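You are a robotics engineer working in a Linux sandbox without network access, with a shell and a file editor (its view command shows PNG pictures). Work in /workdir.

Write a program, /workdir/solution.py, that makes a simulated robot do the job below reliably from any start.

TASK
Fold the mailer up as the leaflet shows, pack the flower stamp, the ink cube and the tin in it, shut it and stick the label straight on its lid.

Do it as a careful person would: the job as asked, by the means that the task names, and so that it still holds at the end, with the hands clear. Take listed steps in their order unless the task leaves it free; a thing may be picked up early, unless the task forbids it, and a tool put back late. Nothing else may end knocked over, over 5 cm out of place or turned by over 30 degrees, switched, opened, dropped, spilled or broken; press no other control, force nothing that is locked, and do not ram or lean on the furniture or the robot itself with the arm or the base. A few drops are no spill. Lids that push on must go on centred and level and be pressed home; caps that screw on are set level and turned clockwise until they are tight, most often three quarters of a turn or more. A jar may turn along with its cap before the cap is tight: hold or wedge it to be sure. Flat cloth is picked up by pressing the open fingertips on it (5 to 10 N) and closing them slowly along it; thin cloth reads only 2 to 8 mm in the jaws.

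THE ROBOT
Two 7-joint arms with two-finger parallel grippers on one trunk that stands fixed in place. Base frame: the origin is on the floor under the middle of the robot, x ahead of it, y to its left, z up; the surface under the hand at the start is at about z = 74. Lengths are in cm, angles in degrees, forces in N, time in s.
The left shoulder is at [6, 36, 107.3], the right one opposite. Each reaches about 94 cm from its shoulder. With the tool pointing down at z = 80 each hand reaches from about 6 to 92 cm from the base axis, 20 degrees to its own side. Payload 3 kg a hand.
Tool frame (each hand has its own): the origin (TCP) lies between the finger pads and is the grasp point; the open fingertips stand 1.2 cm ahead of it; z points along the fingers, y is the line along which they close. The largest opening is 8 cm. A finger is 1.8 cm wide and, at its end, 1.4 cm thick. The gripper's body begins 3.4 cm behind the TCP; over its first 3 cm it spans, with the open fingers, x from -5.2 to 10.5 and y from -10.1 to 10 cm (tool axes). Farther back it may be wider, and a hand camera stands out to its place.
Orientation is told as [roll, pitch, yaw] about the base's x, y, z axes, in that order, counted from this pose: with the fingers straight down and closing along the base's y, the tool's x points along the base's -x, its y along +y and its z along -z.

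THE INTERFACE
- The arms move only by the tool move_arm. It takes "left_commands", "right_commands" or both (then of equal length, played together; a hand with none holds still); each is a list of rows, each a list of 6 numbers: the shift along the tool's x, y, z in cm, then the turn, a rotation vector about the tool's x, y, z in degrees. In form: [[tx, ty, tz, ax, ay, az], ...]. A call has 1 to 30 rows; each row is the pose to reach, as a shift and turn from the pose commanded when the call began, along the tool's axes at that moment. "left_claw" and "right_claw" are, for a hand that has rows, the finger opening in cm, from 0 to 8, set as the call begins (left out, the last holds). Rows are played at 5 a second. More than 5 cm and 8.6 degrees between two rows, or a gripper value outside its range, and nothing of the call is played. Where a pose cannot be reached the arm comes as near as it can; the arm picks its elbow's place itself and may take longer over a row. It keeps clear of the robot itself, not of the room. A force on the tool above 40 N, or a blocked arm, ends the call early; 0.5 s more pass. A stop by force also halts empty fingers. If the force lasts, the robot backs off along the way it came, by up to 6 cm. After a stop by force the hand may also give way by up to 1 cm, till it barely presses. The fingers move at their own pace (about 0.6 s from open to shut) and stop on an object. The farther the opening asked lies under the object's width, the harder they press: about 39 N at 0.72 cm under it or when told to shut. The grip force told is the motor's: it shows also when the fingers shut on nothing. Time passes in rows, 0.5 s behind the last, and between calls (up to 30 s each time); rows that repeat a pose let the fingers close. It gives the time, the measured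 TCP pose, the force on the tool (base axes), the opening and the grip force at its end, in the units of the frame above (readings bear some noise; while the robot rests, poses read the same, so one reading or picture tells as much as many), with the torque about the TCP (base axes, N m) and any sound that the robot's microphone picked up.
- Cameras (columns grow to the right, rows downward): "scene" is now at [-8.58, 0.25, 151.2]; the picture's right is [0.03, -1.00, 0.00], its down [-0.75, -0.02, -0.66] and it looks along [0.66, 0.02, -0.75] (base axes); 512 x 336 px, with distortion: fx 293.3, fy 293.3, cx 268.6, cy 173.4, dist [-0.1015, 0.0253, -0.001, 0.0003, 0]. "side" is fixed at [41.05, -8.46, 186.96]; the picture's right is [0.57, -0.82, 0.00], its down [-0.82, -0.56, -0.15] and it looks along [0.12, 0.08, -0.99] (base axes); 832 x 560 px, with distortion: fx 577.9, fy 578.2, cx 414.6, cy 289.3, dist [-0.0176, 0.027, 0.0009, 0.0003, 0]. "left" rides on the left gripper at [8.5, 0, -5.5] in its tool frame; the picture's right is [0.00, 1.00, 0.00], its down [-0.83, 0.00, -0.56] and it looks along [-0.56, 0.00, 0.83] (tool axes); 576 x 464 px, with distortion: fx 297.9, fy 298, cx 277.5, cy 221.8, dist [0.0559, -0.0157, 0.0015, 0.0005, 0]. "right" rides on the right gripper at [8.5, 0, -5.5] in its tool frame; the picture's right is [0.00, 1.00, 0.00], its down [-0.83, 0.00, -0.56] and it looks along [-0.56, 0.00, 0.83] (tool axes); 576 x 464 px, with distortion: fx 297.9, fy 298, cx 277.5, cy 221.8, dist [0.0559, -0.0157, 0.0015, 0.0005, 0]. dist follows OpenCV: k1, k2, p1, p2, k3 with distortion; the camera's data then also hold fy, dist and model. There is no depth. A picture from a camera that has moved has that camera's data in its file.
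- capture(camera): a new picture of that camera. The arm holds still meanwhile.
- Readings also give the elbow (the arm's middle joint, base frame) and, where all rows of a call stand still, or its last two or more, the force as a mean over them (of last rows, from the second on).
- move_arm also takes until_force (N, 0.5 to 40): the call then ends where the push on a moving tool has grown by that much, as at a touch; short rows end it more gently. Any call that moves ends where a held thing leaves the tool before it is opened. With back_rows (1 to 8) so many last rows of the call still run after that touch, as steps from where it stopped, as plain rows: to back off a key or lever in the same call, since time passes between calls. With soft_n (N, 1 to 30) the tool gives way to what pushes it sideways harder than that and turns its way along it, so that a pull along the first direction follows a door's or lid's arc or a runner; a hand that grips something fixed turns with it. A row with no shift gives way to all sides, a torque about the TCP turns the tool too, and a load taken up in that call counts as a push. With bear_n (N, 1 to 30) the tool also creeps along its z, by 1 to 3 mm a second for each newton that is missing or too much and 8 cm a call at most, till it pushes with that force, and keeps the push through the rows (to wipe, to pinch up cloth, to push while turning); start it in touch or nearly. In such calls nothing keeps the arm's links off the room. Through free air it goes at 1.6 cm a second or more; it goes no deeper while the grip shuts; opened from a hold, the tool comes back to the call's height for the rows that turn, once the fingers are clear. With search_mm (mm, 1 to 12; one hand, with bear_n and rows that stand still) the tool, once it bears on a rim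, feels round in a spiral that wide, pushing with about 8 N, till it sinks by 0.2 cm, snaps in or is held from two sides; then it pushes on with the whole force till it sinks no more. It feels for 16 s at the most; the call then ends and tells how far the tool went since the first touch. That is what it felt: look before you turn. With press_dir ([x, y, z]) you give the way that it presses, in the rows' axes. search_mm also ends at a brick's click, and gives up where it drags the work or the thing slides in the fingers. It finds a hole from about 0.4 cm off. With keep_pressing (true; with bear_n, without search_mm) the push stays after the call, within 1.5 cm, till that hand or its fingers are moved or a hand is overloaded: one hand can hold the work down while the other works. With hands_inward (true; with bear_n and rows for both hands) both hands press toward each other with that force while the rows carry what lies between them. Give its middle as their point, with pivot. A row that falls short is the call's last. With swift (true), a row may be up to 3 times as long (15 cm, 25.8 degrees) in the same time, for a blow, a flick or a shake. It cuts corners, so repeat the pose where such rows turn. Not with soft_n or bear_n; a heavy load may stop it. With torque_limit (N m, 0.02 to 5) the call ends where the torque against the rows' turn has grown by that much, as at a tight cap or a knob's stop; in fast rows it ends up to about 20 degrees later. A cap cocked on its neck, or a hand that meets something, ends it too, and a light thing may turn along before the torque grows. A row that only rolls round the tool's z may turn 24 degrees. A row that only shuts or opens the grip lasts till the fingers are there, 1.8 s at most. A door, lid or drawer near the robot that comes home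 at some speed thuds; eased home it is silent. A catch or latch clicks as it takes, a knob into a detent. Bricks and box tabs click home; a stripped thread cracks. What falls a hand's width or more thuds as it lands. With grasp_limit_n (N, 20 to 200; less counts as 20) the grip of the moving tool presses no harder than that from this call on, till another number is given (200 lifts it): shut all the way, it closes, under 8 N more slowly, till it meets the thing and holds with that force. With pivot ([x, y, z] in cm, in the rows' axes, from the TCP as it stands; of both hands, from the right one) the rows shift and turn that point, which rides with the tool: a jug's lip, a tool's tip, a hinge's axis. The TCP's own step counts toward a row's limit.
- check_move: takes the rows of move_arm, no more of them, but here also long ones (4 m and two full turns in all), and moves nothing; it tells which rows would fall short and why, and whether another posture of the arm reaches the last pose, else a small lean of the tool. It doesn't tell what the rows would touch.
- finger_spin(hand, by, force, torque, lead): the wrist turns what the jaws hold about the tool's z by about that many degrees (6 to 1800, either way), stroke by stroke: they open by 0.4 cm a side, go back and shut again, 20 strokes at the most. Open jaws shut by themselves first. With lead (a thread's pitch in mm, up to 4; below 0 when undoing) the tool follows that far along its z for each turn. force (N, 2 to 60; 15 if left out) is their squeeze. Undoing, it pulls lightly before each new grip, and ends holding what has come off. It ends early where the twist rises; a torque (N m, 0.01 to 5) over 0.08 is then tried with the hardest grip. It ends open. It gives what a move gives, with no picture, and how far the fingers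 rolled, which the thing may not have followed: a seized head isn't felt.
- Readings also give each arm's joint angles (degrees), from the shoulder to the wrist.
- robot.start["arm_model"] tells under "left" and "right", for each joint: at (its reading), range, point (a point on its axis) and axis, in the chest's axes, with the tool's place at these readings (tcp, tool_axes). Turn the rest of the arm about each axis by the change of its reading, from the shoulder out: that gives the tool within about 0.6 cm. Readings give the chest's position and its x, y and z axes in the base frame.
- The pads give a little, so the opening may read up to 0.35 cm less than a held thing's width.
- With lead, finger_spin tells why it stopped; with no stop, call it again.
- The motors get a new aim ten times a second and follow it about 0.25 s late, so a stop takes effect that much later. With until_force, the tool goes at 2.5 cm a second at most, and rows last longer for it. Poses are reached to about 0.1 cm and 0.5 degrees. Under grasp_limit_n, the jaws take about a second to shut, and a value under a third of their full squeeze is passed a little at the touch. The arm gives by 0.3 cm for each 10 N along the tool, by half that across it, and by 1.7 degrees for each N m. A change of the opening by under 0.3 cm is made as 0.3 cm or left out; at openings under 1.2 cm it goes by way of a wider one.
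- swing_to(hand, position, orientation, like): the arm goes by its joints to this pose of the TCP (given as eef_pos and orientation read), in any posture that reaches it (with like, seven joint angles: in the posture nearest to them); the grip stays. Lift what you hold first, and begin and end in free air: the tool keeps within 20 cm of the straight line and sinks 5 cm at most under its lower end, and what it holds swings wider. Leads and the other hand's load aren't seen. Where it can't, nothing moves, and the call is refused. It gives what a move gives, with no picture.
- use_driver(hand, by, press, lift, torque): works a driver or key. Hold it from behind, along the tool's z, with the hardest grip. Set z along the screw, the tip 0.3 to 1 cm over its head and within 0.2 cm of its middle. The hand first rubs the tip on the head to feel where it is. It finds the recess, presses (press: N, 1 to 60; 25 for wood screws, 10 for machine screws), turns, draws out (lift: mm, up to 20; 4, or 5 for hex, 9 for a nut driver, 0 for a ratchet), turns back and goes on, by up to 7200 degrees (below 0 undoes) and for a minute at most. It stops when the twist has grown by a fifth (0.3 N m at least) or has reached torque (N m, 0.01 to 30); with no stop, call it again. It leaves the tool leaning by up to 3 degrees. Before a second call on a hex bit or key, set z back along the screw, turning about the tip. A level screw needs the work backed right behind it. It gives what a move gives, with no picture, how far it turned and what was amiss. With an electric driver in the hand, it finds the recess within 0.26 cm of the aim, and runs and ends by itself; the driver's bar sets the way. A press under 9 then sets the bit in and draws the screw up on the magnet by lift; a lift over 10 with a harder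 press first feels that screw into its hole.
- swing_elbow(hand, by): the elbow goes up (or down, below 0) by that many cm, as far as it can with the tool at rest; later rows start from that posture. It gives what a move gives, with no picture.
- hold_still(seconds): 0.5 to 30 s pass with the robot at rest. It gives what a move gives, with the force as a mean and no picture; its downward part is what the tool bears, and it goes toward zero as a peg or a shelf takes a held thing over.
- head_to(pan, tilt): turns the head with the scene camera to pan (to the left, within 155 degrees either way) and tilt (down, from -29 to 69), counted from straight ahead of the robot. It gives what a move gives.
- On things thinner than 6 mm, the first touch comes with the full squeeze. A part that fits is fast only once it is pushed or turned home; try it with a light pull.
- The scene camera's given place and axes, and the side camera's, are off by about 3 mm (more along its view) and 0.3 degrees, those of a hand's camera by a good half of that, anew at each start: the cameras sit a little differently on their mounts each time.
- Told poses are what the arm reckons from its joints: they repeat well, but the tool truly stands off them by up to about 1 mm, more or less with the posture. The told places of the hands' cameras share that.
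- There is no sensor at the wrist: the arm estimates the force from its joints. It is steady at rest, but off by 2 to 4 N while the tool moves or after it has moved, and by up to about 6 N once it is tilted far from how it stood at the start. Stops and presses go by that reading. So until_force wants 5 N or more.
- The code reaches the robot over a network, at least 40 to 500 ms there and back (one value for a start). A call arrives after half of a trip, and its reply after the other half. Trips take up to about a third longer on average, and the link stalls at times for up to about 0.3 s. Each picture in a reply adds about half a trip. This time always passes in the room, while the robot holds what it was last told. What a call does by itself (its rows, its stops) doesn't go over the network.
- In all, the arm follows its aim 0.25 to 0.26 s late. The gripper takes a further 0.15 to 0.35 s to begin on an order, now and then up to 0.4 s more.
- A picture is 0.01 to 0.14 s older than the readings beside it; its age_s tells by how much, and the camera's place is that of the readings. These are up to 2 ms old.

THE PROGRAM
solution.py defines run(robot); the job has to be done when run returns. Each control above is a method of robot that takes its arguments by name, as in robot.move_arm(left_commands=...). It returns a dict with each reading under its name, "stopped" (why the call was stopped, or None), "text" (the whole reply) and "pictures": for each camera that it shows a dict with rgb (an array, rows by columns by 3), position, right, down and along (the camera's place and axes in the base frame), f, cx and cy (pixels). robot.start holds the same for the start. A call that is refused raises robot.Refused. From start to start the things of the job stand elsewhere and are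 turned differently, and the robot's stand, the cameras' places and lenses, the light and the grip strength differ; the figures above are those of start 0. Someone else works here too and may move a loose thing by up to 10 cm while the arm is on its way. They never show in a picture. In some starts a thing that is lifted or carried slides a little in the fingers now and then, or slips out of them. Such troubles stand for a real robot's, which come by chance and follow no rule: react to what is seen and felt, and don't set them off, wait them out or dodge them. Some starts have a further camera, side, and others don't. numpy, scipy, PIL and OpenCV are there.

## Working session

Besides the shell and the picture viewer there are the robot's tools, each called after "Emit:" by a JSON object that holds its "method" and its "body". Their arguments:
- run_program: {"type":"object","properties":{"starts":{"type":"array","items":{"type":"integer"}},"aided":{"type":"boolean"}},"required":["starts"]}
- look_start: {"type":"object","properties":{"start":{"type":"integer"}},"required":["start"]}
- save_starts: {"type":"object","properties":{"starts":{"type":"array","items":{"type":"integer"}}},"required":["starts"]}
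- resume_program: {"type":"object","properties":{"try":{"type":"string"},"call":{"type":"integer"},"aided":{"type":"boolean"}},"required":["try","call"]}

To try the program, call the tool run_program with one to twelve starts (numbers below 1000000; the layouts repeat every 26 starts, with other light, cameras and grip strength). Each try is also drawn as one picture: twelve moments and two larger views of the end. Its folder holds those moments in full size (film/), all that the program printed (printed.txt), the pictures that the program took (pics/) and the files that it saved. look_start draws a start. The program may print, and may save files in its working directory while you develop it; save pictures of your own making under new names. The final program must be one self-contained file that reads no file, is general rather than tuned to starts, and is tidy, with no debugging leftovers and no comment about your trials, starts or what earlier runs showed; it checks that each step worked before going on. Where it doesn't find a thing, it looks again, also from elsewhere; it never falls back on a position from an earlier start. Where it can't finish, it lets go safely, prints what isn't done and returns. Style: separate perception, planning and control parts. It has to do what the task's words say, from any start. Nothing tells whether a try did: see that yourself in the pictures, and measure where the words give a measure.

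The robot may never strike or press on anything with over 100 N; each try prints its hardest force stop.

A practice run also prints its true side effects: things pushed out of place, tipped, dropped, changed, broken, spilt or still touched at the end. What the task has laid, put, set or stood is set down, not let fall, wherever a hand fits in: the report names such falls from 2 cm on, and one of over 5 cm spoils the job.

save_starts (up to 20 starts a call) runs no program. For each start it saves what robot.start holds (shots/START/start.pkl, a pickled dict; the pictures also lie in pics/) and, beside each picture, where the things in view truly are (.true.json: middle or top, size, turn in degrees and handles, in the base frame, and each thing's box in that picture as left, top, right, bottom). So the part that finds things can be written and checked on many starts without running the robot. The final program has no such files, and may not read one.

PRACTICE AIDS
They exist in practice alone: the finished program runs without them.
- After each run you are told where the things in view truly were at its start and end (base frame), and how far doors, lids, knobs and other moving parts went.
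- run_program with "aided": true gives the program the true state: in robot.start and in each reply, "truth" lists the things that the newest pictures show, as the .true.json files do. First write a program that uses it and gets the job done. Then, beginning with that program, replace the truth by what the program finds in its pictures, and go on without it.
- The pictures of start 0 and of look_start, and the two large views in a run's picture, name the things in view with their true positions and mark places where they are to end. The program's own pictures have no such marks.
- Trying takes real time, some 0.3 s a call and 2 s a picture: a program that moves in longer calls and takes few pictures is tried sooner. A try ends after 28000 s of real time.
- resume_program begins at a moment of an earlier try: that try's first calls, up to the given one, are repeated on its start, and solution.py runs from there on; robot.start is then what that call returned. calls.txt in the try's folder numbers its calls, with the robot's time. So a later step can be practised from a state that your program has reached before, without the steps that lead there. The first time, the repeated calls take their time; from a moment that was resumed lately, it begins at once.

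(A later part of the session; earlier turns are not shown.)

```bash
cd /workdir; for s in 182 184 187 188 190 194 195 198 202 203 205 206; do echo "-- $s"; grep -E "RETRY|TROUBLE|SLIPPED|BAD LOOK|UNWIND|label at|efused|grasp|likeliest|>>.*(limit| N ;|reach|block)" runs/076_start$s/log.txt | cut -c1-230; done
```

```text
-- 182
   >> 175.4 c79 ['stopped in row 3 (right hand):  40 N ; ']
   likeliest [36.91 66.52 57.18 74.85]
   RETRY the lid does not stay shut
   likeliest [38.88 69.09 56.95 76.55]
   grasp (np.float64(0.21612014310413424), 'right', 0)
   label at (array([ 0.19, -0.31,  0.  ]), np.float64(9.102131385702845e-16))
-- 184
   TROUBLE ['run', '<module>', 'pack', 'pack_item', '<run_path>.Trouble: the ink cube could not be packed'] [[-80, 52, 77, 134, -67, 56, -26], [-80, 58, 100, 141, -61, 71, 58]]
-- 187
   likeliest [47.26 73.46 70.16 85.54]
   grasp (np.float64(0.32987983752434824), 'right', 0)
   label at (array([-0.2,  0.4,  0. ]), np.float64(-0.49999999999999456))
-- 188
   BAD LOOK
   BAD LOOK
   BAD LOOK
   BAD LOOK
   BAD LOOK
   likeliest [ 54.09  91.75  77.13 100.48]
   RETRY the lid does not stay shut
   likeliest [ 54.88  95.25  76.43 101.42]
   grasp (np.float64(0.23767085541579763), 'right', 0)
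   label at (array([ 0.31, -0.44,  0.  ]), np.float64(-0.49999999999999273))
-- 190
   BAD LOOK
   BAD LOOK
   BAD LOOK
   likeliest [ 68.99 100.45  94.51 116.06]
   grasp (np.float64(0.39052133523746724), 'left', -14)
   label at (array([-0.11,  0.2 ,  0.  ]), np.float64(1.25865851829927e-15))
-- 194
   >> 314.3 c123 ['stopped in row 4 (left hand):  40 N ; ']
   likeliest [48.61 81.24 78.48 96.1 ]
   RETRY the lid does not stay shut
   likeliest [ 58.54  97.61  71.06 108.68]
   grasp (np.float64(0.41142217073497434), 'right', 0)
   label at (array([ 0., -0.,  0.]), np.float64(-1.0000000000000036))
-- 195
694 SLIPPED:tin[-26.3  -1.3   1.7]/0/-31 ink[-3.2 -2.8  1.1]/0/-179 flo[ 2.3 -2.8  1.1]/0/180 None  | l p=[-25.55  -2.75   5.81] F=[1.  0.3 0.9] w=0.0 q=[-81  34  63 150 -69  32  47]
   likeliest [ 78.4  118.73 103.23 137.59]
   grasp (np.float64(0.27283532576059855), 'left', 0)
   label at (array([0.01, 0.4 , 0.  ]), np.float64(0.500000000000009))
-- 198
   >> 214.3 c94 ['stopped in row 8 (right hand):  40 N ; ']
   RETRY the back wall does not stand
   likeliest [100.45 136.44 127.27 159.1 ]
   grasp (np.float64(0.5398342553911235), 'left', 0)
   label at (array([ 0.05, -0.1 ,  0.  ]), np.float64(-0.4999999999999975))
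-- 202
   >> 39.9 c19 ['stopped in row 4 (right hand):  40 N ; ']
   likeliest [ 81.1  111.91 100.95 129.08]
   grasp (np.float64(0.2474220073044393), 'left', 0)
   label at (array([-0.35,  0.31,  0.  ]), np.float64(0.9999999999999881))
-- 203
   >> 636.2 c263 ['stopped in row 1 (left hand):  40 N ; ']
   >> 637.5 c264 ['stopped in row 3 (left hand):  40 N ; ']
696 SLIPPED:tin[-25.7   1.4   0.8]/0/31 ink[-3.4 -2.8  1.1]/0/-1 flo[ 2.1 -4.   1.1]/0/-1 None  | l p=[-25.74  -3.19   5.76] F=[0.6 1.4 1.4] w=0.0 q=[-71  43  69 150 -77  41  65]
   likeliest [ 66.87  96.23  96.41 114.17]
   grasp (np.float64(0.20449329869593078), 'left', 0)
   label at (array([ 0.2, -0.1,  0. ]), np.float64(-1.3527133480309602e-15))
-- 205
   likeliest [ 93.7  134.24 127.42 152.62]
   grasp (np.float64(0.6136643470744257), 'left', 0)
   label at (array([0.15, 0.15, 0.  ]), np.float64(0.5000000000000078))
-- 206
   likeliest [57.68 82.82 78.55 94.83]
   grasp (np.float64(0.25299429869206985), 'left', 0)
   label at (array([-0.2 ,  0.05,  0.  ]), np.float64(7.346180911417043e-15))
```

```bash
cd /workdir; W=230 ./L2 076 184 "== pack"
```

```text
== pack call 237
552 to flower stamp:tin[-33.2  15.6   1.7]/0/-157 ink[-29.9   8.1   1.8]/0/-163 flo[-26.6   0.5   1.8]/0/-153 None 
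   see 19 flower stamp (array([-0.2,  0.1]), np.float64(-0.0)) 
557 hover:tin[-33.2  15.6   1.7]/0/-157 ink[-29.9   8.1   1.8]/0/-163 flo[-26.6   0.5   1.8]/0/-153 None  | l p=[-26.68   0.21   5.78] F=[-0.3  0.1  1. ] w=7.58 q=[-74  42  67 149 -74  40  86]
   see 20 flower stamp (array([-0.1,  0. ]), np.float64(-0.0)) 
562 gripped:tin[-33.2  15.6   1.7]/0/-156 ink[-29.9   8.1   1.8]/0/-162 flo[-26.6   0.5   1.8]/0/-153 None  | l p=[-26.58   0.38   2.78] F=[0.3 0.3 1. ] w=4.9 q=[-68  44  60 146 -80  38  90]
564 beside:tin[-33.2  15.6   1.7]/0/-156 ink[-29.9   8.1   1.8]/0/-162 flo[-25.5  -3.4   4.7]/0/-179 None  | l p=[-25.5   -3.45   5.69] F=[1.  1.2 0.9] w=4.9 q=[-77  41  70 154 -79  39  65]
   mismatch [0.039]
   look 21 err [-0.12  0.34] 1.0/89
572 opened:tin[-33.2  15.5   1.7]/0/-156 ink[-29.9   8.    1.8]/0/-162 flo[ 2.1 -2.9  1.1]/0/-179 None  | l p=[ 2.1  -3.04  3.16] F=[-0.9  0.1  0.5] w=5.91 q=[-23  53  59 128 -72  46  91]
577 to ink cube:tin[-33.2  15.5   1.7]/0/-156 ink[-29.9   8.    1.8]/0/-162 flo[ 2.1 -2.9  1.1]/0/-179 None 
   see 22 ink cube (array([-0.3,  0.3]), np.float64(1.0)) 
582 hover:tin[-33.2  15.5   1.7]/0/-156 ink[-31.9  10.3   1.8]/0/-162 flo[ 2.1 -2.9  1.1]/0/-179 None  | l p=[-30.25   7.75   5.77] F=[-0.1 -0.7  0.6] w=5.91 q=[-78  64  72 135 -82  60 -17]
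   see 23 ink cube (array([-0.2,  0.3]), np.float64(1.0)) 
585 hover:tin[-33.2  15.5   1.7]/0/-156 ink[-31.9  10.3   1.8]/0/-162 flo[ 2.1 -2.9  1.1]/0/-179 None  | l p=[-32.22  10.09   5.71] F=[-0.3 -0.5  1.5] w=5.91 q=[-78  64  71 131 -81  60 -21]
   see 24 ink cube (array([-0.1,  0.3]), np.float64(1.0)) 
588 to ink cube:tin[-33.2  15.5   1.7]/0/-156 ink[-31.9  10.3   1.8]/0/-162 flo[ 2.1 -2.9  1.1]/0/-179 None 
   see 25 ink cube (array([-0.2,  0.2]), np.float64(1.0)) 
593 hover:tin[-33.2  15.5   1.7]/0/-156 ink[-31.9  10.3   1.8]/0/-162 flo[ 2.1 -2.9  1.1]/0/-179 None  | l p=[-32.15  10.06   5.77] F=[0.8 0.2 2.7] w=5.91 q=[-77  63  71 132 -81  59 -20]
   see 26 ink cube (array([-0.2,  0.3]), np.float64(1.0)) 
597 to ink cube:tin[-33.2  15.6   1.7]/0/-156 ink[-31.9  10.3   1.8]/0/-162 flo[ 2.1 -2.9  1.1]/0/-179 None 
   see 27 ink cube (array([-0.2,  0.1]), np.float64(1.0)) 
601 hover:tin[-33.2  15.6   1.7]/0/-156 ink[-31.9  10.3   1.8]/0/-162 flo[ 2.1 -2.9  1.1]/0/-179 None  | l p=[-31.96  10.04   5.82] F=[-0.1  1.   1.2] w=5.91 q=[-77  62  70 132 -79  57 -20]
   see 28 ink cube (array([-0.1,  0.3]), np.float64(1.0)) 
604 to ink cube:tin[-33.2  15.6   1.7]/0/-156 ink[-31.9  10.3   1.8]/0/-162 flo[ 2.1 -2.9  1.1]/0/-179 None 
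   see 29 ink cube (array([-0.3,  0.2]), np.float64(1.0)) 
609 hover:tin[-33.2  15.6   1.7]/0/-156 ink[-31.9  10.3   1.8]/0/-162 flo[ 2.1 -2.9  1.1]/0/-179 None  | l p=[-32.08   9.93   5.83] F=[-0.7 -0.2  1.3] w=5.91 q=[-76  60  69 132 -78  56 -21]
   see 30 ink cube (array([-0.1,  0.3]), np.float64(-1.0)) 
613 to ink cube:tin[-33.2  15.6   1.7]/0/-156 ink[-31.9  10.3   1.8]/0/-162 flo[ 2.1 -2.9  1.1]/0/-179 None 
   see 31 ink cube (array([-0.2,  0.1]), np.float64(1.0)) 
617 hover:tin[-33.2  15.6   1.7]/0/-156 ink[-31.9  10.3   1.8]/0/-162 flo[ 2.1 -2.9  1.1]/0/-179 None  | l p=[-31.91  10.14   5.78] F=[0.4 0.2 1. ] w=5.91 q=[-75  58  68 132 -77  54 -21]
   see 32 ink cube (array([-0.1,  0.3]), np.float64(1.0)) 
620 to ink cube:tin[-33.2  15.6   1.7]/0/-156 ink[-31.9  10.3   1.8]/0/-162 flo[ 2.1 -2.9  1.1]/0/-179 None 
   see 33 ink cube (array([-0.2,  0.1]), np.float64(1.0)) 
625 hover:tin[-33.2  15.6   1.7]/0/-156 ink[-31.9  10.3   1.8]/0/-162 flo[ 2.1 -2.9  1.1]/0/-179 None  | l p=[-31.96  10.09   5.78] F=[-0.2  0.9  0.7] w=5.91 q=[-74  56  67 132 -75  52 -22]
   see 34 ink cube (array([-0.1,  0.3]), np.float64(-1.0)) 
   TROUBLE ['run', '<module>', 'pack', 'pack_item', '<run_path>.Trouble: the ink cube could not be packed'] [[-80, 52, 77, 134, -67, 56, -26], [-80, 58, 100, 141, -61, 71, 58]]
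== end call 291
```

```bash
cd /workdir; for s in 188 190; do grep -B2 "BAD LOOK" runs/076_start$s/log.txt | grep -v "^--" | grep -v BAD| cut -c1-150; done; echo; W=230 ./L2 076 203 "== pack" | head -32; for p in "182 c79" "194 c123" "198 c94" "202 c19"; do set -- $p; echo "-- $1"; grep -B3 -A5 " $2 " runs/076_start$1/log.txt | cut -c1-200; done
```

```text
   mismatch [0.035]
   look 15 err [-0.29  0.36] -0.7 B=89/87
   mismatch [0.05]
   look 25 err [-0.17  0.44] 0.2 B=90/89
   mismatch [0.053]
   look 28 err [-0.18  0.44] 0.2 B=90/89
   mismatch [0.059]
   look 29 err [-0.18  0.42] 0.1 B=90/89
   mismatch [0.056]
   look 30 err [-0.25  0.39] 0.5 B=90/89
   mismatch [0.04]
   look 26 err [0.06 0.46] -0.2 B=90/89
   mismatch [0.042]
   look 29 err [0.05 0.49] 0.2 B=90/89
   mismatch [0.069, 0.068]
   look 37 err [0.12 0.46] 0.3 B=90/89 Lw=103/100 lid=3/3

== pack call 238
598 wall taken: (47.1,8.6,0.1 -88 0) Li=92 Rt=88 Ri=92 | r p=[ 8.27 -1.02  5.86] F=[ 0.7 -0.1 -0.2] w=0.62 q=[-25  62  67 121 -75  58  84]
604 slid: (47.2,2.6,0.1 -88 0) Rt=87 Ri=92 | r p=[28.97  0.03 21.91] F=[ 0.5 -1.8 -1.5] w=4.02 q=[-85  57 101 143 -61  70  54]
   mismatch [0.029]
   look 19 err [0.02 0.2 ] -0.8/89
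604 to flower stamp:tin[-25.    8.4   1.7]/0/5 ink[-25.7  16.7   1.8]/0/-1 flo[-26.4  25.    1.8]/0/9 None 
   see 20 flower stamp (array([ 1. , -0.5]), np.float64(0.0)) 
610 hover:tin[-25.    8.4   1.7]/0/5 ink[-25.7  16.7   1.8]/0/-1 flo[-26.4  25.    1.8]/0/9 None  | l p=[-26.04  26.01   4.89] F=[-1.1  0.   0.6] w=7.56 q=[-39  65  56  92 -63  58  48]
   see 21 flower stamp (array([1. , 0.2]), np.float64(-4.0)) 
614 to flower stamp:tin[-25.    8.5   1.7]/0/5 ink[-25.7  16.7   1.8]/0/-1 flo[-26.4  25.1   1.8]/0/9 None 
   see 22 flower stamp (array([ 1. , -0.4]), np.float64(0.0)) 
621 hover:tin[-25.    8.5   1.7]/0/5 ink[-25.7  16.7   1.8]/0/-1 flo[-26.4  25.1   1.8]/0/9 None  | l p=[-25.92  26.07   4.9 ] F=[-1.3  0.7  1. ] w=7.56 q=[-38  64  55  92 -60  57  47]
   see 23 flower stamp (array([0.9, 0.2]), np.float64(-4.0)) 
626 to flower stamp:tin[-25.    8.5   1.7]/0/5 ink[-25.7  16.7   1.8]/0/-1 flo[-26.4  25.1   1.8]/0/9 None 
   see 24 flower stamp (array([ 1. , -0.5]), np.float64(0.0)) 
632 hover:tin[-25.    8.5   1.7]/0/5 ink[-25.7  16.7   1.8]/0/-1 flo[-26.4  25.1   1.8]/0/9 None  | l p=[-25.89  26.15   4.9 ] F=[ 0.7 -0.7  1.8] w=7.56 q=[-37  63  53  92 -59  56  46]
   see 25 flower stamp (array([0.9, 0.2]), np.float64(-4.0)) 
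   >> 636.2 c263 ['stopped in row 1 (left hand):  40 N ; ']
   >> 637.5 c264 ['stopped in row 3 (left hand):  40 N ; ']
639 gripped:tin[-24.9   8.5   1.7]/0/4 ink[-25.6  16.8   1.8]/0/-2 flo[-26.5  25.1   1.8]/0/9 None  | l p=[-26.57  26.07   2.24] F=[-0.3  0.4  6.2] w=4.94 q=[-36  64  50  92 -60  53  46]
642 beside:tin[-24.9   8.5   1.7]/0/4 ink[-25.6  16.8   1.8]/0/-2 flo[-25.6  -4.6   5.2]/0/-0 None  | l p=[-25.5   -3.54   5.61] F=[ 0.3  1.4 -0.5] w=4.94 q=[-66  34  64 151 -71  32  62]
   mismatch [0.029]
   look 26 err [0.01 0.27] -0.7/89
652 opened:tin[-24.9   8.5   1.7]/0/4 ink[-25.5  16.8   1.8]/0/-2 flo[ 2.1 -4.   1.1]/0/-0 None  | l p=[ 2.24 -3.04  3.09] F=[0.6 0.1 4. ] w=5.94 q=[-15  50  54 124 -67  42  87]
657 to ink cube:tin[-24.9   8.5   1.7]/0/4 ink[-25.5  16.8   1.8]/0/-2 flo[ 2.1 -4.   1.1]/0/-0 None 
   see 27 ink cube (array([0. , 0.1]), np.float64(-1.0)) 
663 hover:tin[-24.9   8.5   1.7]/0/4 ink[-25.5  16.8   1.8]/0/-2 flo[ 2.1 -4.   1.1]/0/-0 None  | l p=[-25.51  16.81   5.8 ] F=[-0.4  0.5  2.5] w=5.94 q=[-48  54  58 114 -63  50  43]
   see 28 ink cube (array([-0.2,  0. ]), np.float64(-1.0)) 
668 gripped:tin[-24.9   8.5   1.7]/0/4 ink[-25.5  16.8   1.8]/0/-2 flo[ 2.1 -4.   1.1]/0/-0 None  | l p=[-25.49  16.63   2.82] F=[0.  1.2 2.7] w=3.32 q=[-46  57  55 113 -67  49  45]
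671 beside:tin[-24.9   8.5   1.7]/0/4 ink[-25.6  -3.3   4.6]/0/1 flo[ 2.1 -4.   1.1]/0/-0 None  | l p=[-25.5   -3.5    5.63] F=[ 0.1 -0.3 -0.2] w=3.32 q=[-67  37  65 151 -73  35  63]
   mismatch [0.038]
   look 29 err [-0.02  0.31] -0.5/89
-- 182
   look 12 err [0.06 0.2 ] -0.2 B=52/50 F=85/85
164 to deep back: (47.6,-2.9,0.1 -88 0) F=85 B=50
   elbow r 71 60.0 61 [-0.11  0.11  0.02]
   >> 175.4 c79 ['stopped in row 3 (right hand):  40 N ; ']
179 B88: f~83 (47.6,-2.9,0.1 -89 0) B=82 | r p=[3.05 7.93 5.44] F=[1.8 1.4 0.4] w=0.0 H=20 q=[ -13   81   65   70  -37  102 -132]
188 deep back: (47.5,-3.0,0.1 -89 0) F=85 B=146 Lbe=-10 Rbe=-10 | r p=[2.97 2.39 4.18] F=[2.6 4.7 2. ] w=0.0 H=20 q=[ -31   63   64  120  -69   57 -106]
198 away: f~85 b~83 (47.5,-2.9,0.1 -89 0) 
   mismatch [0.03, 0.031]
   look 13 err [0.05 0.16] 0.5 B=84/146
-- 194
   look 14 err [-0.04  0.04] 0.6 B=87/86 Lbe=89/88 Lfe=90/90
   elbow l 47 60.0 58 [-0.03 -0.05 -0.01]
   squeeze -0.25 h0.05 z0.11 P0 Z0
   >> 314.3 c123 ['stopped in row 4 (left hand):  40 N ; ']
   squeeze 0.00 h0.01 z-0.01 P0 Z-0
   squeeze 0.25 h0.05 z0.03 P3 Z-1
   squeeze 0.50 h0.05 z0.02 P9 Z1
320 edge beyond 0.15 floor 0.09: f~87 b~83 (45.5,-0.9,0.1 -89 0) Lfe=90 | l p=[-22.52  -0.97   1.26] F=[-7.7 -0.4  0.1] w=0.0 H=20 q=[-59  59  64 143 -89  50  78]
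325 64: f~87 b~83 (45.5,-0.9,0.1 -89 0) Lt=8 Li=59 Lfe=90 Lbe=88 | l p=[-18.94  -0.98   6.85] F=[-2.9 -1.2  4.5] w=0.0 H=20 q=[-59  56  73 144 -80  53  78]
-- 198
   look 14 err [0.24 0.01] -0.3 B=54/51 F=85/86
203 to deep back: (42.8,6.9,0.1 -100 0) F=86 B=51
   off r c91 [-0.27  0.24 -0.06] 1.0 [ -76   63  100  141  -65   75 -105]
   >> 214.3 c94 ['stopped in row 8 (right hand):  40 N ; ']
216 B88: f~87 (40.8,7.5,0.1 -102 0) B=72 | r p=[2.99 7.98 5.61] F=[2.2 0.3 0.4] w=0.0 H=20 q=[ -17   84   70   84  -36   87 -113]
225 deep back: f~87 (40.8,7.5,0.1 -102 0) B=129 lid=2 | r p=[2.94 2.41 4.2 ] F=[0.9 1.  2.8] w=0.0 H=20 q=[-19  63  64 117 -69  56 -84]
235 away: f~87 b~71 (40.7,7.5,0.1 -102 0) 
   mismatch [0.043, 0.043]
   look 15 err [0.14 0.03] -0.3 B=69/129
-- 202
11 to front: f~0 (44.2,-1.1,0.1 -26 0) 
   swung 20.7 r None [-90  59 102 144 -62  71 -11] [-91  57 102 144 -60  70 -12]
   swung 25.2 l None [-87  58 101 143 -62  71 -61] [-87  58 101 143 -61  70 -61]
   >> 39.9 c19 ['stopped in row 4 (right hand):  40 N ; ']
   squeeze -0.25 h0.02 z0.05 P-0 Z0
   squeeze 0.00 h0.00 z-0.02 P4 Z3
   squeeze 0.15 h0.04 z-0.01 P8 Z2
   squeeze 0.30 h0.08 z-0.01 P11 Z2
47 edge beyond -0.05 floor 0.15: (44.2,-1.1,0.1 -26 0)  | r p=[ -2.95 -12.86   1.26] F=[ -1.2 -12.9   2. ] w=0.0 H=22 q=[-40  55  62 146 -89  47  33]
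```

```bash
cd /workdir; W=175 ./L2 076 194 "== shut_lid" | sed -E 's/ (Lw|Rw|Rt|Lt|Ri|Li)=[0-9]+//g' | head -75; W=175 ./L2 076 202 "== shut_lid" | sed -E 's/ (Lw|Rw|Rt|Lt|Ri|Li)=[0-9]+//g' | head -22
```

```text
== shut_lid call 340
816 wall held: (44.9,8.5,0.1 -90 0) lid=2 | r p=[ 9.35 -3.77  7.31] F=[ 2.1  1.5 22.2] w=0.0 q=[-42  69  61 136 -98  17  27]
816 to lid: (44.9,8.5,0.1 -90 0) lid=2 | l p=[-17.49   3.77  28.05] F=[ 0.3 -1.9  1. ] w=7.96 H=22 q=[ 14 -14  -1 142   0  51 -76]
   swung 824.0 l None [-105   57  117  137  -49   82  -52] [-104   58  117  137  -49   83  -52]
829 lid 27: (44.9,8.5,0.1 -90 0) lid=26 tuck=4 | l p=[-3.36 -0.51 21.74] F=[ 0.7 -1.1 -0.6] w=0.0 H=19 q=[-65  41  98 140 -50  58 -22]
831 on edge: (44.8,8.5,0.1 -90 0) lid=23 tuck=4 | l p=[-3.42 -1.71 23.05] F=[-0.7 -0.6  0. ] w=0.0 H=22 q=[-71  40 105 145 -56  54 -17]
835 creased: tk[ 1.1 16.8] tip[-0.14 16.55] (44.9,8.5,0.1 -90 0) lid=13 tuck=95 | l p=[-3.37 -1.93 17.32] F=[-0.4 -3.   2.9] w=0.0 H=21 q=[-66  31  95 
   likeliest [48.61 81.24 78.48 96.1 ]
840 lid 46: tk[-2.8 12.4] tip[-3.43 11.13] (44.9,8.5,0.1 -90 0) lid=42 tuck=114 | l p=[-3.38 -4.78 12.49] F=[ 0.5 -3.2  2.8] w=0.0 H=21 q=[-53  4
841 lower: tk[-3.9 11.8] tip[-5.06  9.88] (44.9,8.5,0.1 -91 0) lid=46 tuck=104 | l p=[-3.43 -6.46 11.14] F=[-0.6 -1.  -0.2] w=0.0 H=21 q=[-53  38  80 1
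843 lower: tk[-4.2 11.1] tip[-5.39  9.06] (44.9,8.5,0.1 -91 0) lid=50 tuck=102 | l p=[-3.41 -6.84 10.26] F=[ 1.6 -2.2  0.9] w=0.0 H=20 q=[-52  36  78 1
844 lower: tk[-4.9 10.1] tip[-5.85  8.13] (44.9,8.5,0.1 -91 0) tuck=99 | l p=[-3.41 -7.3   9.33] F=[-0.9 -2.3  0. ] w=0.0 H=20 q=[-49  36  75 150 -65  
845 lower: tk[-5.5  8.9] tip[-6.39  6.93] (44.9,8.5,0.1 -91 0) tuck=93 | l p=[-3.45 -7.84  8.13] F=[ 0.1 -1.7 -0.4] w=0.0 H=20 q=[-47  36  72 151 -67  
847 passed: tk[-6.2  8.7] tip[-7.79  6.47] (44.9,8.6,0.1 -91 0) tuck=80 | l p=[-3.4  -9.24  7.67] F=[ 0.2 -0.9 -0.2] w=0.0 H=20 q=[-46  36  72 152 -69 
850 deep: tk[-7.1  6. ] tip[-8.61  3.84] (44.9,8.6,0.1 -91 0) lid=79 tuck=66 | l p=[ -3.42 -10.06   5.04] F=[ 0.1 -0.9 -0.7] w=0.0 H=20 q=[-40  38  64 151 -
854 on lid: tk[-7.1  6. ] tip[0.91 8.38] (45.0,8.5,0.1 -91 0) lid=79 tuck=66 | r p=[ 6.41 -0.53  9.44] F=[1.7 0.  0.2] w=0.0 q=[-36  65  67 131 -83  29  -2]
860 lid 86: tk[-7.2  4.7] tip[0.86 7.32] (44.9,8.5,0.1 -91 0) lid=85 tuck=63 | r p=[ 6.39 -0.68  8.38] F=[ 1.8 -0.4  0.6] w=0.0 q=[-35  65  65 131 -85  28  -
871 lid pressed: tk[-7.7  4.5] tip[0.85 6.92] (44.9,8.5,0.1 -91 0) lid=88 tuck=48 | r p=[ 6.38 -0.69  7.97] F=[ 2.2  1.1 10.9] w=0.0 q=[-35  66  65 130 -85  
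874 shut: (44.8,8.5,0.1 -92 0) | r p=[28.88  3.24 22.05] F=[-0.2 -0.2 -0.4] w=0.0 q=[-75  53  99 140 -58  68 -27]
   mismatch [0.04, 0.04, 0.04, 0.149]
   look 40 err [-0.07  0.02] 0.1/91 lid=58/56 tuck=47/50
   RETRY the lid does not stay shut
893 wall held: tk[-6.6 11.7] tip[-2.36  6.08] (44.8,8.5,0.1 -92 0) lid=56 tuck=50 | r p=[ 9.28 -3.68  7.38] F=[ 2.3  1.2 21. ] w=0.0 q=[ -39   64   58 
   off l c378 [-0.24  0.21 -0.11] 0.6 [-39  19  72 157 -61  23  -3]
898 before tuck: tk[-6.6 11.7] tip[-10.46   7.76] (44.8,8.5,0.1 -92 0) lid=56 tuck=50 | l p=[ -1.5  -11.97   8.84] F=[ 0.6 -1.6 -0.4] w=0.0 H=21 q=[-39
900   c379: tk[-4.5 14.3] tip[-6.97 12.54] (44.8,8.5,0.1 -92 0) lid=42 tuck=60 | l p=[-1.46 -8.63 13.36] F=[ 0.8 -2.4 -1.4] w=0.0 H=20 q=[-64  13
902   c380: tk[-0.4 17.6] tip[-2.94 16.87] (44.8,8.5,0.1 -92 0) lid=19 tuck=64 | l p=[-1.5  -4.6  17.69] F=[-0.3 -2.1 -0.5] w=0.0 H=20 q=[-71  22 103 1
904   c381: tk[ 4.2 19.3] tip[ 2.07 19.41] (44.8,8.5,0.1 -92 0) lid=-2 tuck=58 | l p=[-1.43  0.46 20.34] F=[-0.2 -3.3  0. ] w=0.0 H=20 q=[-64  25  97 1
906   c382: tk[ 8.91 19.3 ] tip[ 7.65 20.  ] (44.8,8.5,0.1 -92 0) lid=-22 tuck=54 | l p=[-1.36  6.11 21.03] F=[ 0.7 -1.8  0.6] w=0.0 H=20 q=[-51  28  8
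907   c383: tk[11.31 18.5 ] tip[10.5  19.53] (44.8,8.5,0.1 -92 0) lid=-32 tuck=53 | l p=[-1.32  8.98 20.6 ] F=[ 0.6 -1.   0.2] w=0.0 H=21 q=[-44  31  7
914 opened: tk[11.31 18.5 ] tip[10.48 19.54] (44.8,8.5,0.1 -92 0) lid=-32 tuck=52 | l p=[-1.35  8.97 20.61] F=[ 0.1 -1.1  0.5] w=0.0 H=20 q=[-44  31  7
   mismatch [0.089, 0.09, 0.138]
   look 43 err [-0.12  0.17] -0.1/89 lid=-6/-5 tuck=54/54
941 wall held: tk[ 4.9 19.6] tip[-2.32  6.16] (44.8,8.5,0.1 -92 0) lid=-5 tuck=54 | r p=[ 9.23 -3.75  7.45] F=[ 1.9  1.6 20.8] w=0.0 q=[ -39   64   59  136 -
941 to lid: tk[ 4.9 19.6] tip[ 4.76 26.81] (44.8,8.5,0.1 -92 0) lid=-5 tuck=54 | l p=[-17.51   3.14  28.01] F=[-0.2 -1.2 -0.6] w=7.92 H=21 q=[-91  45 110 139
948 on edge: tk[ 4.8 19.5] tip[ 4.25 21.93] (44.8,8.5,0.1 -92 0) lid=-5 tuck=55 | l p=[-3.32  2.39 22.7 ] F=[ 1.  -1.5  1.2] w=0.0 H=21 q=[-73  26 103 
950   c400: tk[ 3.5 19.1] tip[ 2.16 20.89] (44.8,8.5,0.1 -92 0) tuck=62 | l p=[-3.31  0.3  21.66] F=[ 0.8 -1.1  0.1] w=0.0 H=21 q=[-75  27 105 147 -58 
952   c401: tk[ 2.3 18.7] tip[ 0.12 19.89] (44.8,8.5,0.1 -92 0) lid=5 tuck=66 | l p=[-3.37 -1.73 20.66] F=[ 0.2 -0.8 -0.6] w=0.0 H=21 q=[-77  27 107 15
953   c402: tk[ 2.3 17.6] tip[-0.05 17.8 ] (44.8,8.5,0.1 -92 0) lid=4 tuck=88 | l p=[-3.36 -1.9  18.57] F=[-0.  -2.4  0.6] w=0.0 H=20 q=[-74  22 103 15
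955   c403: tk[ 2.2 17. ] tip[-0.07 16.5 ] (44.8,8.5,0.1 -92 0) lid=5 tuck=101 | l p=[-3.37 -1.92 17.27] F=[ 0.  -3.3  0.9] w=0.0 H=20 q=[-70  19  98 1
955 creased: tk[ 2.2 17. ] tip[-0.07 16.5 ] (44.8,8.5,0.1 -92 0) lid=5 tuck=101 | l p=[-3.37 -1.92 17.27] F=[ 0.  -3.3  0.9] w=0.0 H=20 q=[-70  19  98 
   likeliest [ 58.54  97.61  71.06 108.68]
959 lid 46: tk[-2.3 13. ] tip[-3.37 11.15] (44.8,8.5,0.1 -92 0) lid=39 tuck=114 | l p=[-3.34 -4.79 12.51] F=[-0.2 -4.1  1.3] w=0.0 H=20 q=[-52  3
961 lower: tk[-3.11 11.8 ] tip[-3.82  9.9 ] (44.8,8.5,0.1 -92 0) lid=47 tuck=114 | l p=[-3.36 -5.36 11.15] F=[ 0.6 -4.9  1.6] w=0.0 H=20 q=[-49  
962 lower: tk[-3.5 10.9] tip[-4.14  9.08] (44.8,8.5,0.1 -92 0) lid=53 tuck=112 | l p=[-3.35 -5.72 10.28] F=[ 0.9 -3.9  0.9] w=0.0 H=19 q=[-47  27  73 1
963 lower: tk[-4. 10.] tip[-4.63  8.16] (44.8,8.5,0.1 -92 0) lid=60 tuck=107 | l p=[-3.38 -6.22  9.36] F=[-0.1 -5.6  1.1] w=0.0 H=20 q=[-44  27  70 150
964 lower: tk[-4.6  8.9] tip[-5.21  7.01] (44.8,8.5,0.1 -93 0) tuck=100 | l p=[-3.4  -6.74  8.21] F=[ 0.5 -6.   0.8] w=0.0 H=20 q=[-41  27  66 150 -57 
966 passed: tk[-5.01  8.3 ] tip[-6.47  6.52] (44.8,8.5,0.1 -93 0) tuck=102 | l p=[-3.42 -7.99  7.72] F=[ 0.1 -1.5 -0.2] w=0.0 H=20 q=[-40  26  66 152 -
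969 deep: tk[-5.5  5.5] tip[-7.36  3.78] (44.8,8.6,0.1 -93 0) tuck=97 | l p=[-3.46 -8.88  4.98] F=[ 0.1 -1.   2.2] w=0.0 H=20 q=[-32  29  56 151 -66  
973 on lid: tk[-5.5  5.5] tip[1.2  8.39] (44.8,8.6,0.1 -93 0) lid=80 tuck=97 | r p=[ 6.38 -0.47  9.45] F=[1.  1.  0.8] w=0.0 q=[-34  61  65 131 -82  25   0]
978 lid 86: tk[-5.6  4.3] tip[0.89 7.37] (44.9,8.6,0.1 -93 0) lid=86 tuck=93 | r p=[ 6.34 -0.67  8.43] F=[0.9 0.2 0.7] w=0.0 q=[-33  61  63 131 -83  24   1]
990 lid pressed: tk[-5.6  3.1] tip[0.78 6.59] (44.9,8.6,0.1 -92 0) lid=92 tuck=88 | r p=[ 6.28 -0.68  7.64] F=[ 3.3  0.6 12.8] w=0.0 q=[-32  61  62 130 -85  
993 shut: (44.9,8.6,0.1 -93 0) | r p=[28.87  4.09 22.02] F=[-0.4  0.2 -0.9] w=0.0 q=[-76  50  99 140 -56  65 -27]
   mismatch [0.051, 0.049, 0.049, 0.053]
   look 47 err [-0.05  0.11] 0.4/91 lid=88/91 tuck=90/88
== stick_label call 424
   swung 1011.8 r None [  5   0   0 138   0  42 -58] [  0   0   4 138   0  42 -58]
   see 48 label (array([-0. , -0.1]), np.float64(-0.0)) 
   grasp (np.float64(0.41142217073497434), 'right', 0)
   swung 1018.7 r None [ 25 -18 -31 159 107  20 -48] [ 27 -18 -32 158 108  20 -49]
1019 swung:lab[43.   9.9  7.5]/0/34 None  | r p=[46.15  5.37 22.19] F=[1.  1.6 2.6] w=2.64 q=[ 27 -18 -32 158 108  20 -49]
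1022 at label:lab[43.   9.9  7.7]/0/34 None  | r p=[45.17  6.93  9.19] F=[ 1.6 -0.   0.5] w=2.64 q=[ 25  12 -31 152 129  44 -68]
1024 pinched:lab[42.9 10.2  8.3]/0/34 None  | r p=[45.25  6.84  9.41] F=[ 2.7 -1.6  6. ] w=0.02 q=[ 25  12 -32 153 129  44 -68]
1030 peeled:lab[41.9 11.8 19.2]/42/34 None  | r p=[43.82  9.   22.12] F=[ 2.3  0.9 -0.7] w=0.02 q=[ 27 -10 -28 152 111  22 -48]
   swung 1036.0 r None [  48   11    5  129  -86   41 -143] [  49   11    3  129  -86   41 -142]
1038 over lid:lab[ 1.9  4.8 11.2]/43/-0 None  | r p=[ 1.98  1.33 14.17] F=[1.9 0.2 2.2] w=0.02 q=[  50   20    3  127  -94   41 -133]
1042 laid:lab[2.  0.7 7.3]/2/-0 None  | r p=[ 2.03 -3.56  8.56] F=[-0.   0.6  2.5] w=0.02 q=[  53   25    5  128  -97   45 -123]
1051 pinned:lab[2.  0.6 7.3]/5/-1 None  | l p=[1.76 1.42 7.85] F=[-1.5 -4.2  7.3] w=0.0 q=[ -40   66   71  123  -54   63 -117]
1055 drawn:lab[2.  0.4 6.6]/7/-1 None  | r p=[ 2.04 -7.23  8.99] F=[0.6 2.  0.6] w=1.24 H=8 q=[  55   23    7  132  -94   48 -122]
   swung 1063.3 r None [-73  58  99 139 -62  72  66] [-73  59  99 139 -62  72  66]
1076 dabbed:lab[2.  0.3 6.2]/2/-1 None  | l p=[2.05 2.7  7.61] F=[-1.3 -6.  10.2] w=2.0 q=[ -9  28  41 132 -39  30  60]
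1084 dabbed:lab[2.  0.4 6.2]/2/-1 None  | l p=[2.02 0.02 7.52] F=[-2.8 -4.   7.4] w=2.02 q=[ -9  25  41 137 -38  28  61]
1092 dabbed:lab[2.  0.4 6.2]/2/-1 None  | l p=[ 2.07 -2.66  7.43] F=[ 0.1 -4.5  8.8] w=1.96 q=[ -7  23  41 141 -37  25  63]
   see 50 label (array([-0.27,  0.05]), np.float64(0.4)) 
1095 stuck:lab[2.  0.3 6.2]/2/-1 None  | l p=[ 2.03  1.37 18.36] F=[-0.1 -1.8 -2.2] w=8.0 q=[-22   9  58 136 -12  39  42]
== shut_lid call 343
852 wall held: (47.2,10.2,0.1 -89 0) lid=2 | r p=[ 9.35 -3.6   7.27] F=[ 1.7 -0.6 20.9] w=0.0 q=[-40  72  62 132 -90  20  17]
852 to lid: (47.2,10.2,0.1 -89 0) lid=2 | l p=[-17.41   4.59  27.97] F=[0.1 0.4 1.2] w=7.98 H=21 q=[ 11 -11  -1 139   0  51 -78]
   swung 861.2 l None [-107   57  117  137  -49   82  -52] [-106   58  117  137  -49   83  -52]
866 lid 27: (47.2,10.3,0.1 -89 0) lid=26 tuck=4 | l p=[-3.27 -0.46 21.78] F=[0.7 2.2 0. ] w=0.0 H=21 q=[-65  41  96 138 -50  59 -23]
868 on edge: (47.2,10.3,0.1 -89 0) lid=22 tuck=3 | l p=[-3.22 -1.63 23.13] F=[1.4 1.3 0.5] w=0.0 H=20 q=[-72  40 103 143 -56  55 -18]
873 creased: tk[ 1.6 16.9] tip[-0.26 16.54] (47.2,10.3,0.1 -89 0) lid=10 tuck=96 | l p=[-3.21 -1.82 17.31] F=[-0.5 -0.7  0.7] w=0.0 H=20 q=[-66  31  9
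   likeliest [ 81.1  111.91 100.95 129.08]
877 lid 46: tk[-2.4 13.1] tip[-3.63 11.22] (47.2,10.3,0.1 -89 0) lid=37 tuck=112 | l p=[-3.2  -4.76 12.58] F=[-0.3  0.5  3.5] w=0.0 H=20 q=[-55 
879 lower: tk[-3.2 12. ] tip[-4.1  10.01] (47.2,10.3,0.1 -89 0) lid=45 tuck=112 | l p=[-3.18 -5.35 11.25] F=[ 0.  -3.   2.7] w=0.0 H=22 q=[-54  40  78
880 lower: tk[-3.6 11.1] tip[-4.3   9.13] (47.2,10.3,0.1 -89 0) lid=51 tuck=111 | l p=[-3.24 -5.59 10.33] F=[-1.1  1.   1.3] w=0.0 H=20 q=[-52  38  76
881 lower: tk[-4.2 10.1] tip[-4.78  8.25] (47.2,10.3,0.1 -89 0) lid=57 tuck=108 | l p=[-3.21 -6.07  9.45] F=[ 1.9 -0.7  1.9] w=0.0 H=20 q=[-51  38  74
883 lower: tk[-4.8  8.9] tip[-5.41  7.03] (47.3,10.3,0.1 -89 0) tuck=101 | l p=[-3.24 -6.6   8.23] F=[-2.5 -2.1  2.4] w=0.0 H=20 q=[-48  39  71 147 -6
885 passed: tk[-5.1  8.3] tip[-6.76  6.5 ] (47.3,10.3,0.1 -89 0) tuck=102 | l p=[-3.29 -7.94  7.7 ] F=[ 0.7  0.6 -0.2] w=0.0 H=20 q=[-48  39  71 149 -
888 deep: tk[-5.5  5.6] tip[-7.62  3.85] (47.3,10.4,0.1 -89 0) tuck=97 | l p=[-3.28 -8.8   5.05] F=[0.1 0.5 2.4] w=0.0 H=20 q=[-43  40  64 148 -75  37
892 on lid: tk[-5.5  5.6] tip[0.72 8.34] (47.3,10.4,0.1 -89 0) lid=80 tuck=97 | r p=[ 6.4  -0.55  9.41] F=[ 1.4  0.7 -0.6] w=0.0 q=[-34  70  68 126 -80  33 
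897 lid 86: tk[-5.6  4.1] tip[0.54 7.27] (47.3,10.4,0.1 -89 0) lid=87 tuck=92 | r p=[ 6.41 -0.73  8.34] F=[-0.4  0.7  1.1] w=0.0 q=[-33  70  67 125 -81  32 
908 lid pressed: tk[-5.6  3.1] tip[0.55 6.65] (47.3,10.4,0.1 -89 0) lid=92 tuck=88 | r p=[ 6.37 -0.73  7.71] F=[ 2.1 -0.9 11.7] w=0.0 q=[-33  70  66 125 -82
912 shut: (47.3,10.4,0.1 -89 0) | r p=[29.03  0.09 22.01] F=[ 0.1 -1.4  0. ] w=0.0 q=[-71  55  98 139 -60  69 -27]
   mismatch [0.039, 0.038, 0.039, 0.039]
   look 40 err [0.09 0.04] -0.1/91 lid=89/92 tuck=90/88
== stick_label call 375
```

```bash
cd /workdir; sed -n '76,81p' runs/076_start182/calls.txt | cut -c1-260; sed -n '91,96p' runs/076_start198/calls.txt | cut -c1-260; cut -c1-420 runs/076_start203/states.txt | grep -o "'board': \[[^]]*\]" | uniq; ls runs/076_start203 | tr '\n' ' '; grep -h -A1 -B2 "^ *>>.* N ;" runs/07[0-2]*/log.txt | grep -A3 "deep back" | cut -c1-200 | head -40
```

```text
76 167.3 s swing_elbow
77 170.7 s move_arm
78 174.3 s move_arm
79 175.4 s move_arm
80 176.8 s move_arm
81 178.8 s move_arm
91 204.8 s move_arm
92 208.4 s move_arm
93 211.9 s move_arm
94 214.3 s move_arm
95 215.7 s move_arm
96 216.5 s move_arm
'board': [62.8, 28.4, 74.9, 0.0, 0.0, 1.675516]
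'board': [57.6, 28.0, 74.9, 0.0, 0.0, 1.605703]
calls.txt film film.png log.txt pics printed.txt solution.py states.txt v01_scene.pkl v02_left.pkl v03_right.pkl v04_scene.pkl v05_scene.pkl v06_scene.pkl v07_scene.pkl v08_scene.pkl v09_scene.pkl v10_scene.pkl v11_scene.pkl v12_scene.pkl v13_scene.pkl v14_scene.pkl v15_scene.pkl v16_scene.pkl v17_scene.pkl v18_scene.pkl v19_scene.pkl v20_left.pkl v21_left.pkl v22_left.pkl v23_left.pkl v24_left.pkl v25_left.pkl v26_scene.pkl v27_left.pkl v28_left.pkl v29_scene.pkl v30_left.pkl v31_left.pkl v32_scene.pkl v33_left.pkl v34_left.pkl v35_scene.pkl v36_scene.pkl v37_scene.pkl v38_scene.pkl v39_left.pkl v40_right.pkl v41_scene.pkl v42_left.pkl v43_right.pkl v44_scene.pkl v45_scene.pkl v46_left.pkl v47_right.pkl v48_right.pkl v49_scene.pkl v50_right.pkl 198 to deep back: (46.7,-13.2,0.1 -88 0) F=85 B=51
   elbow r 75 60.0 62 [ 0.07 -0.02  0.12]
   >> 209.4 c99 ['stopped in row 4 (right hand):  40 N ; ']
213 B88: f~83 (46.6,-13.2,0.1 -89 0) B=84 | r p=[3.07 8.01 5.46] F=[-1.6  1.6  2.3] w=0.0 H=21 q=[ -28   75   63   86  -37   99 -135]
--
160 to deep back: (46.7,-3.3,0.1 -88 0) F=85 B=51
   >> 169.5 c78 ['stopped in row 3 (right hand):  40 N ; ']
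173 B88: f~85 (45.6,-3.1,0.1 -90 0) B=76 lid=2 | r p=[3.03 8.01 5.53] F=[-1.8  1.9 -0.1] w=0.0 H=21 q=[ -17   84   70   75  -41  102 -128]
--
188 to deep back: (47.7,-4.4,0.1 -89 0) F=85 B=51
   off r c89 [-0.16  0.22 -0.14] 0.4 [ -93   67  102  144  -67   78 -130]
   >> 197.8 c92 ['stopped in row 3 (right hand):  40 N ; ']
201 B88: f~83 (46.0,-3.6,0.1 -92 0) B=71 lid=2 | r p=[3.01 8.03 5.47] F=[ 0.5  1.1 -1.6] w=0.0 H=21 q=[ -17   84   69   72  -41  104 -130]
```

```bash
cd /workdir; python3 - <<'E'
import pickle, cv2, numpy as np
fs = ['runs/076_start184/v25_left.pkl','runs/076_start184/v26_left.pkl','runs/076_start203/v20_left.pkl','runs/076_start203/v21_left.pkl','runs/076_start203/v33_left.pkl','runs/076_start203/v34_left.pkl']
ims=[cv2.resize(np.uint8(pickle.load(open(f,'rb'))['pic']['rgb']),(480,387)) for f in fs]
cv2.imwrite('tmp/a.png', np.vstack([np.hstack(ims[:3]),np.hstack(ims[3:])])[...,::-1])
E
ls dev; ls runs | sed 's/_.*//' | uniq | tail -14 | tr '\n' ' '
```

```text
agg.py
arms.py
cam.py
chk.py
contr.py
e1.py
e2.py
e3.py
e4.py
e5.py
e6.py
fe.py
fitik.py
front.py
grid.py
help.py
lab3.py
lab4.py
lab_ik.py
lab_ik2.py
labmock.py
layouts.py
lib0.py
mis.py
mock.py
mocklid.sh
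model.py
pc.py
plan.py
plan2.py
q.py
regress.py
runmock.py
see.py
show.py
stats.py
sub.py
sw.py
sw2.py
sweep.py
tilts.py
tones.py
vis.py
x1.py
063 064 065 066 067 068 069 070 071 072 073 074 075 076 
```

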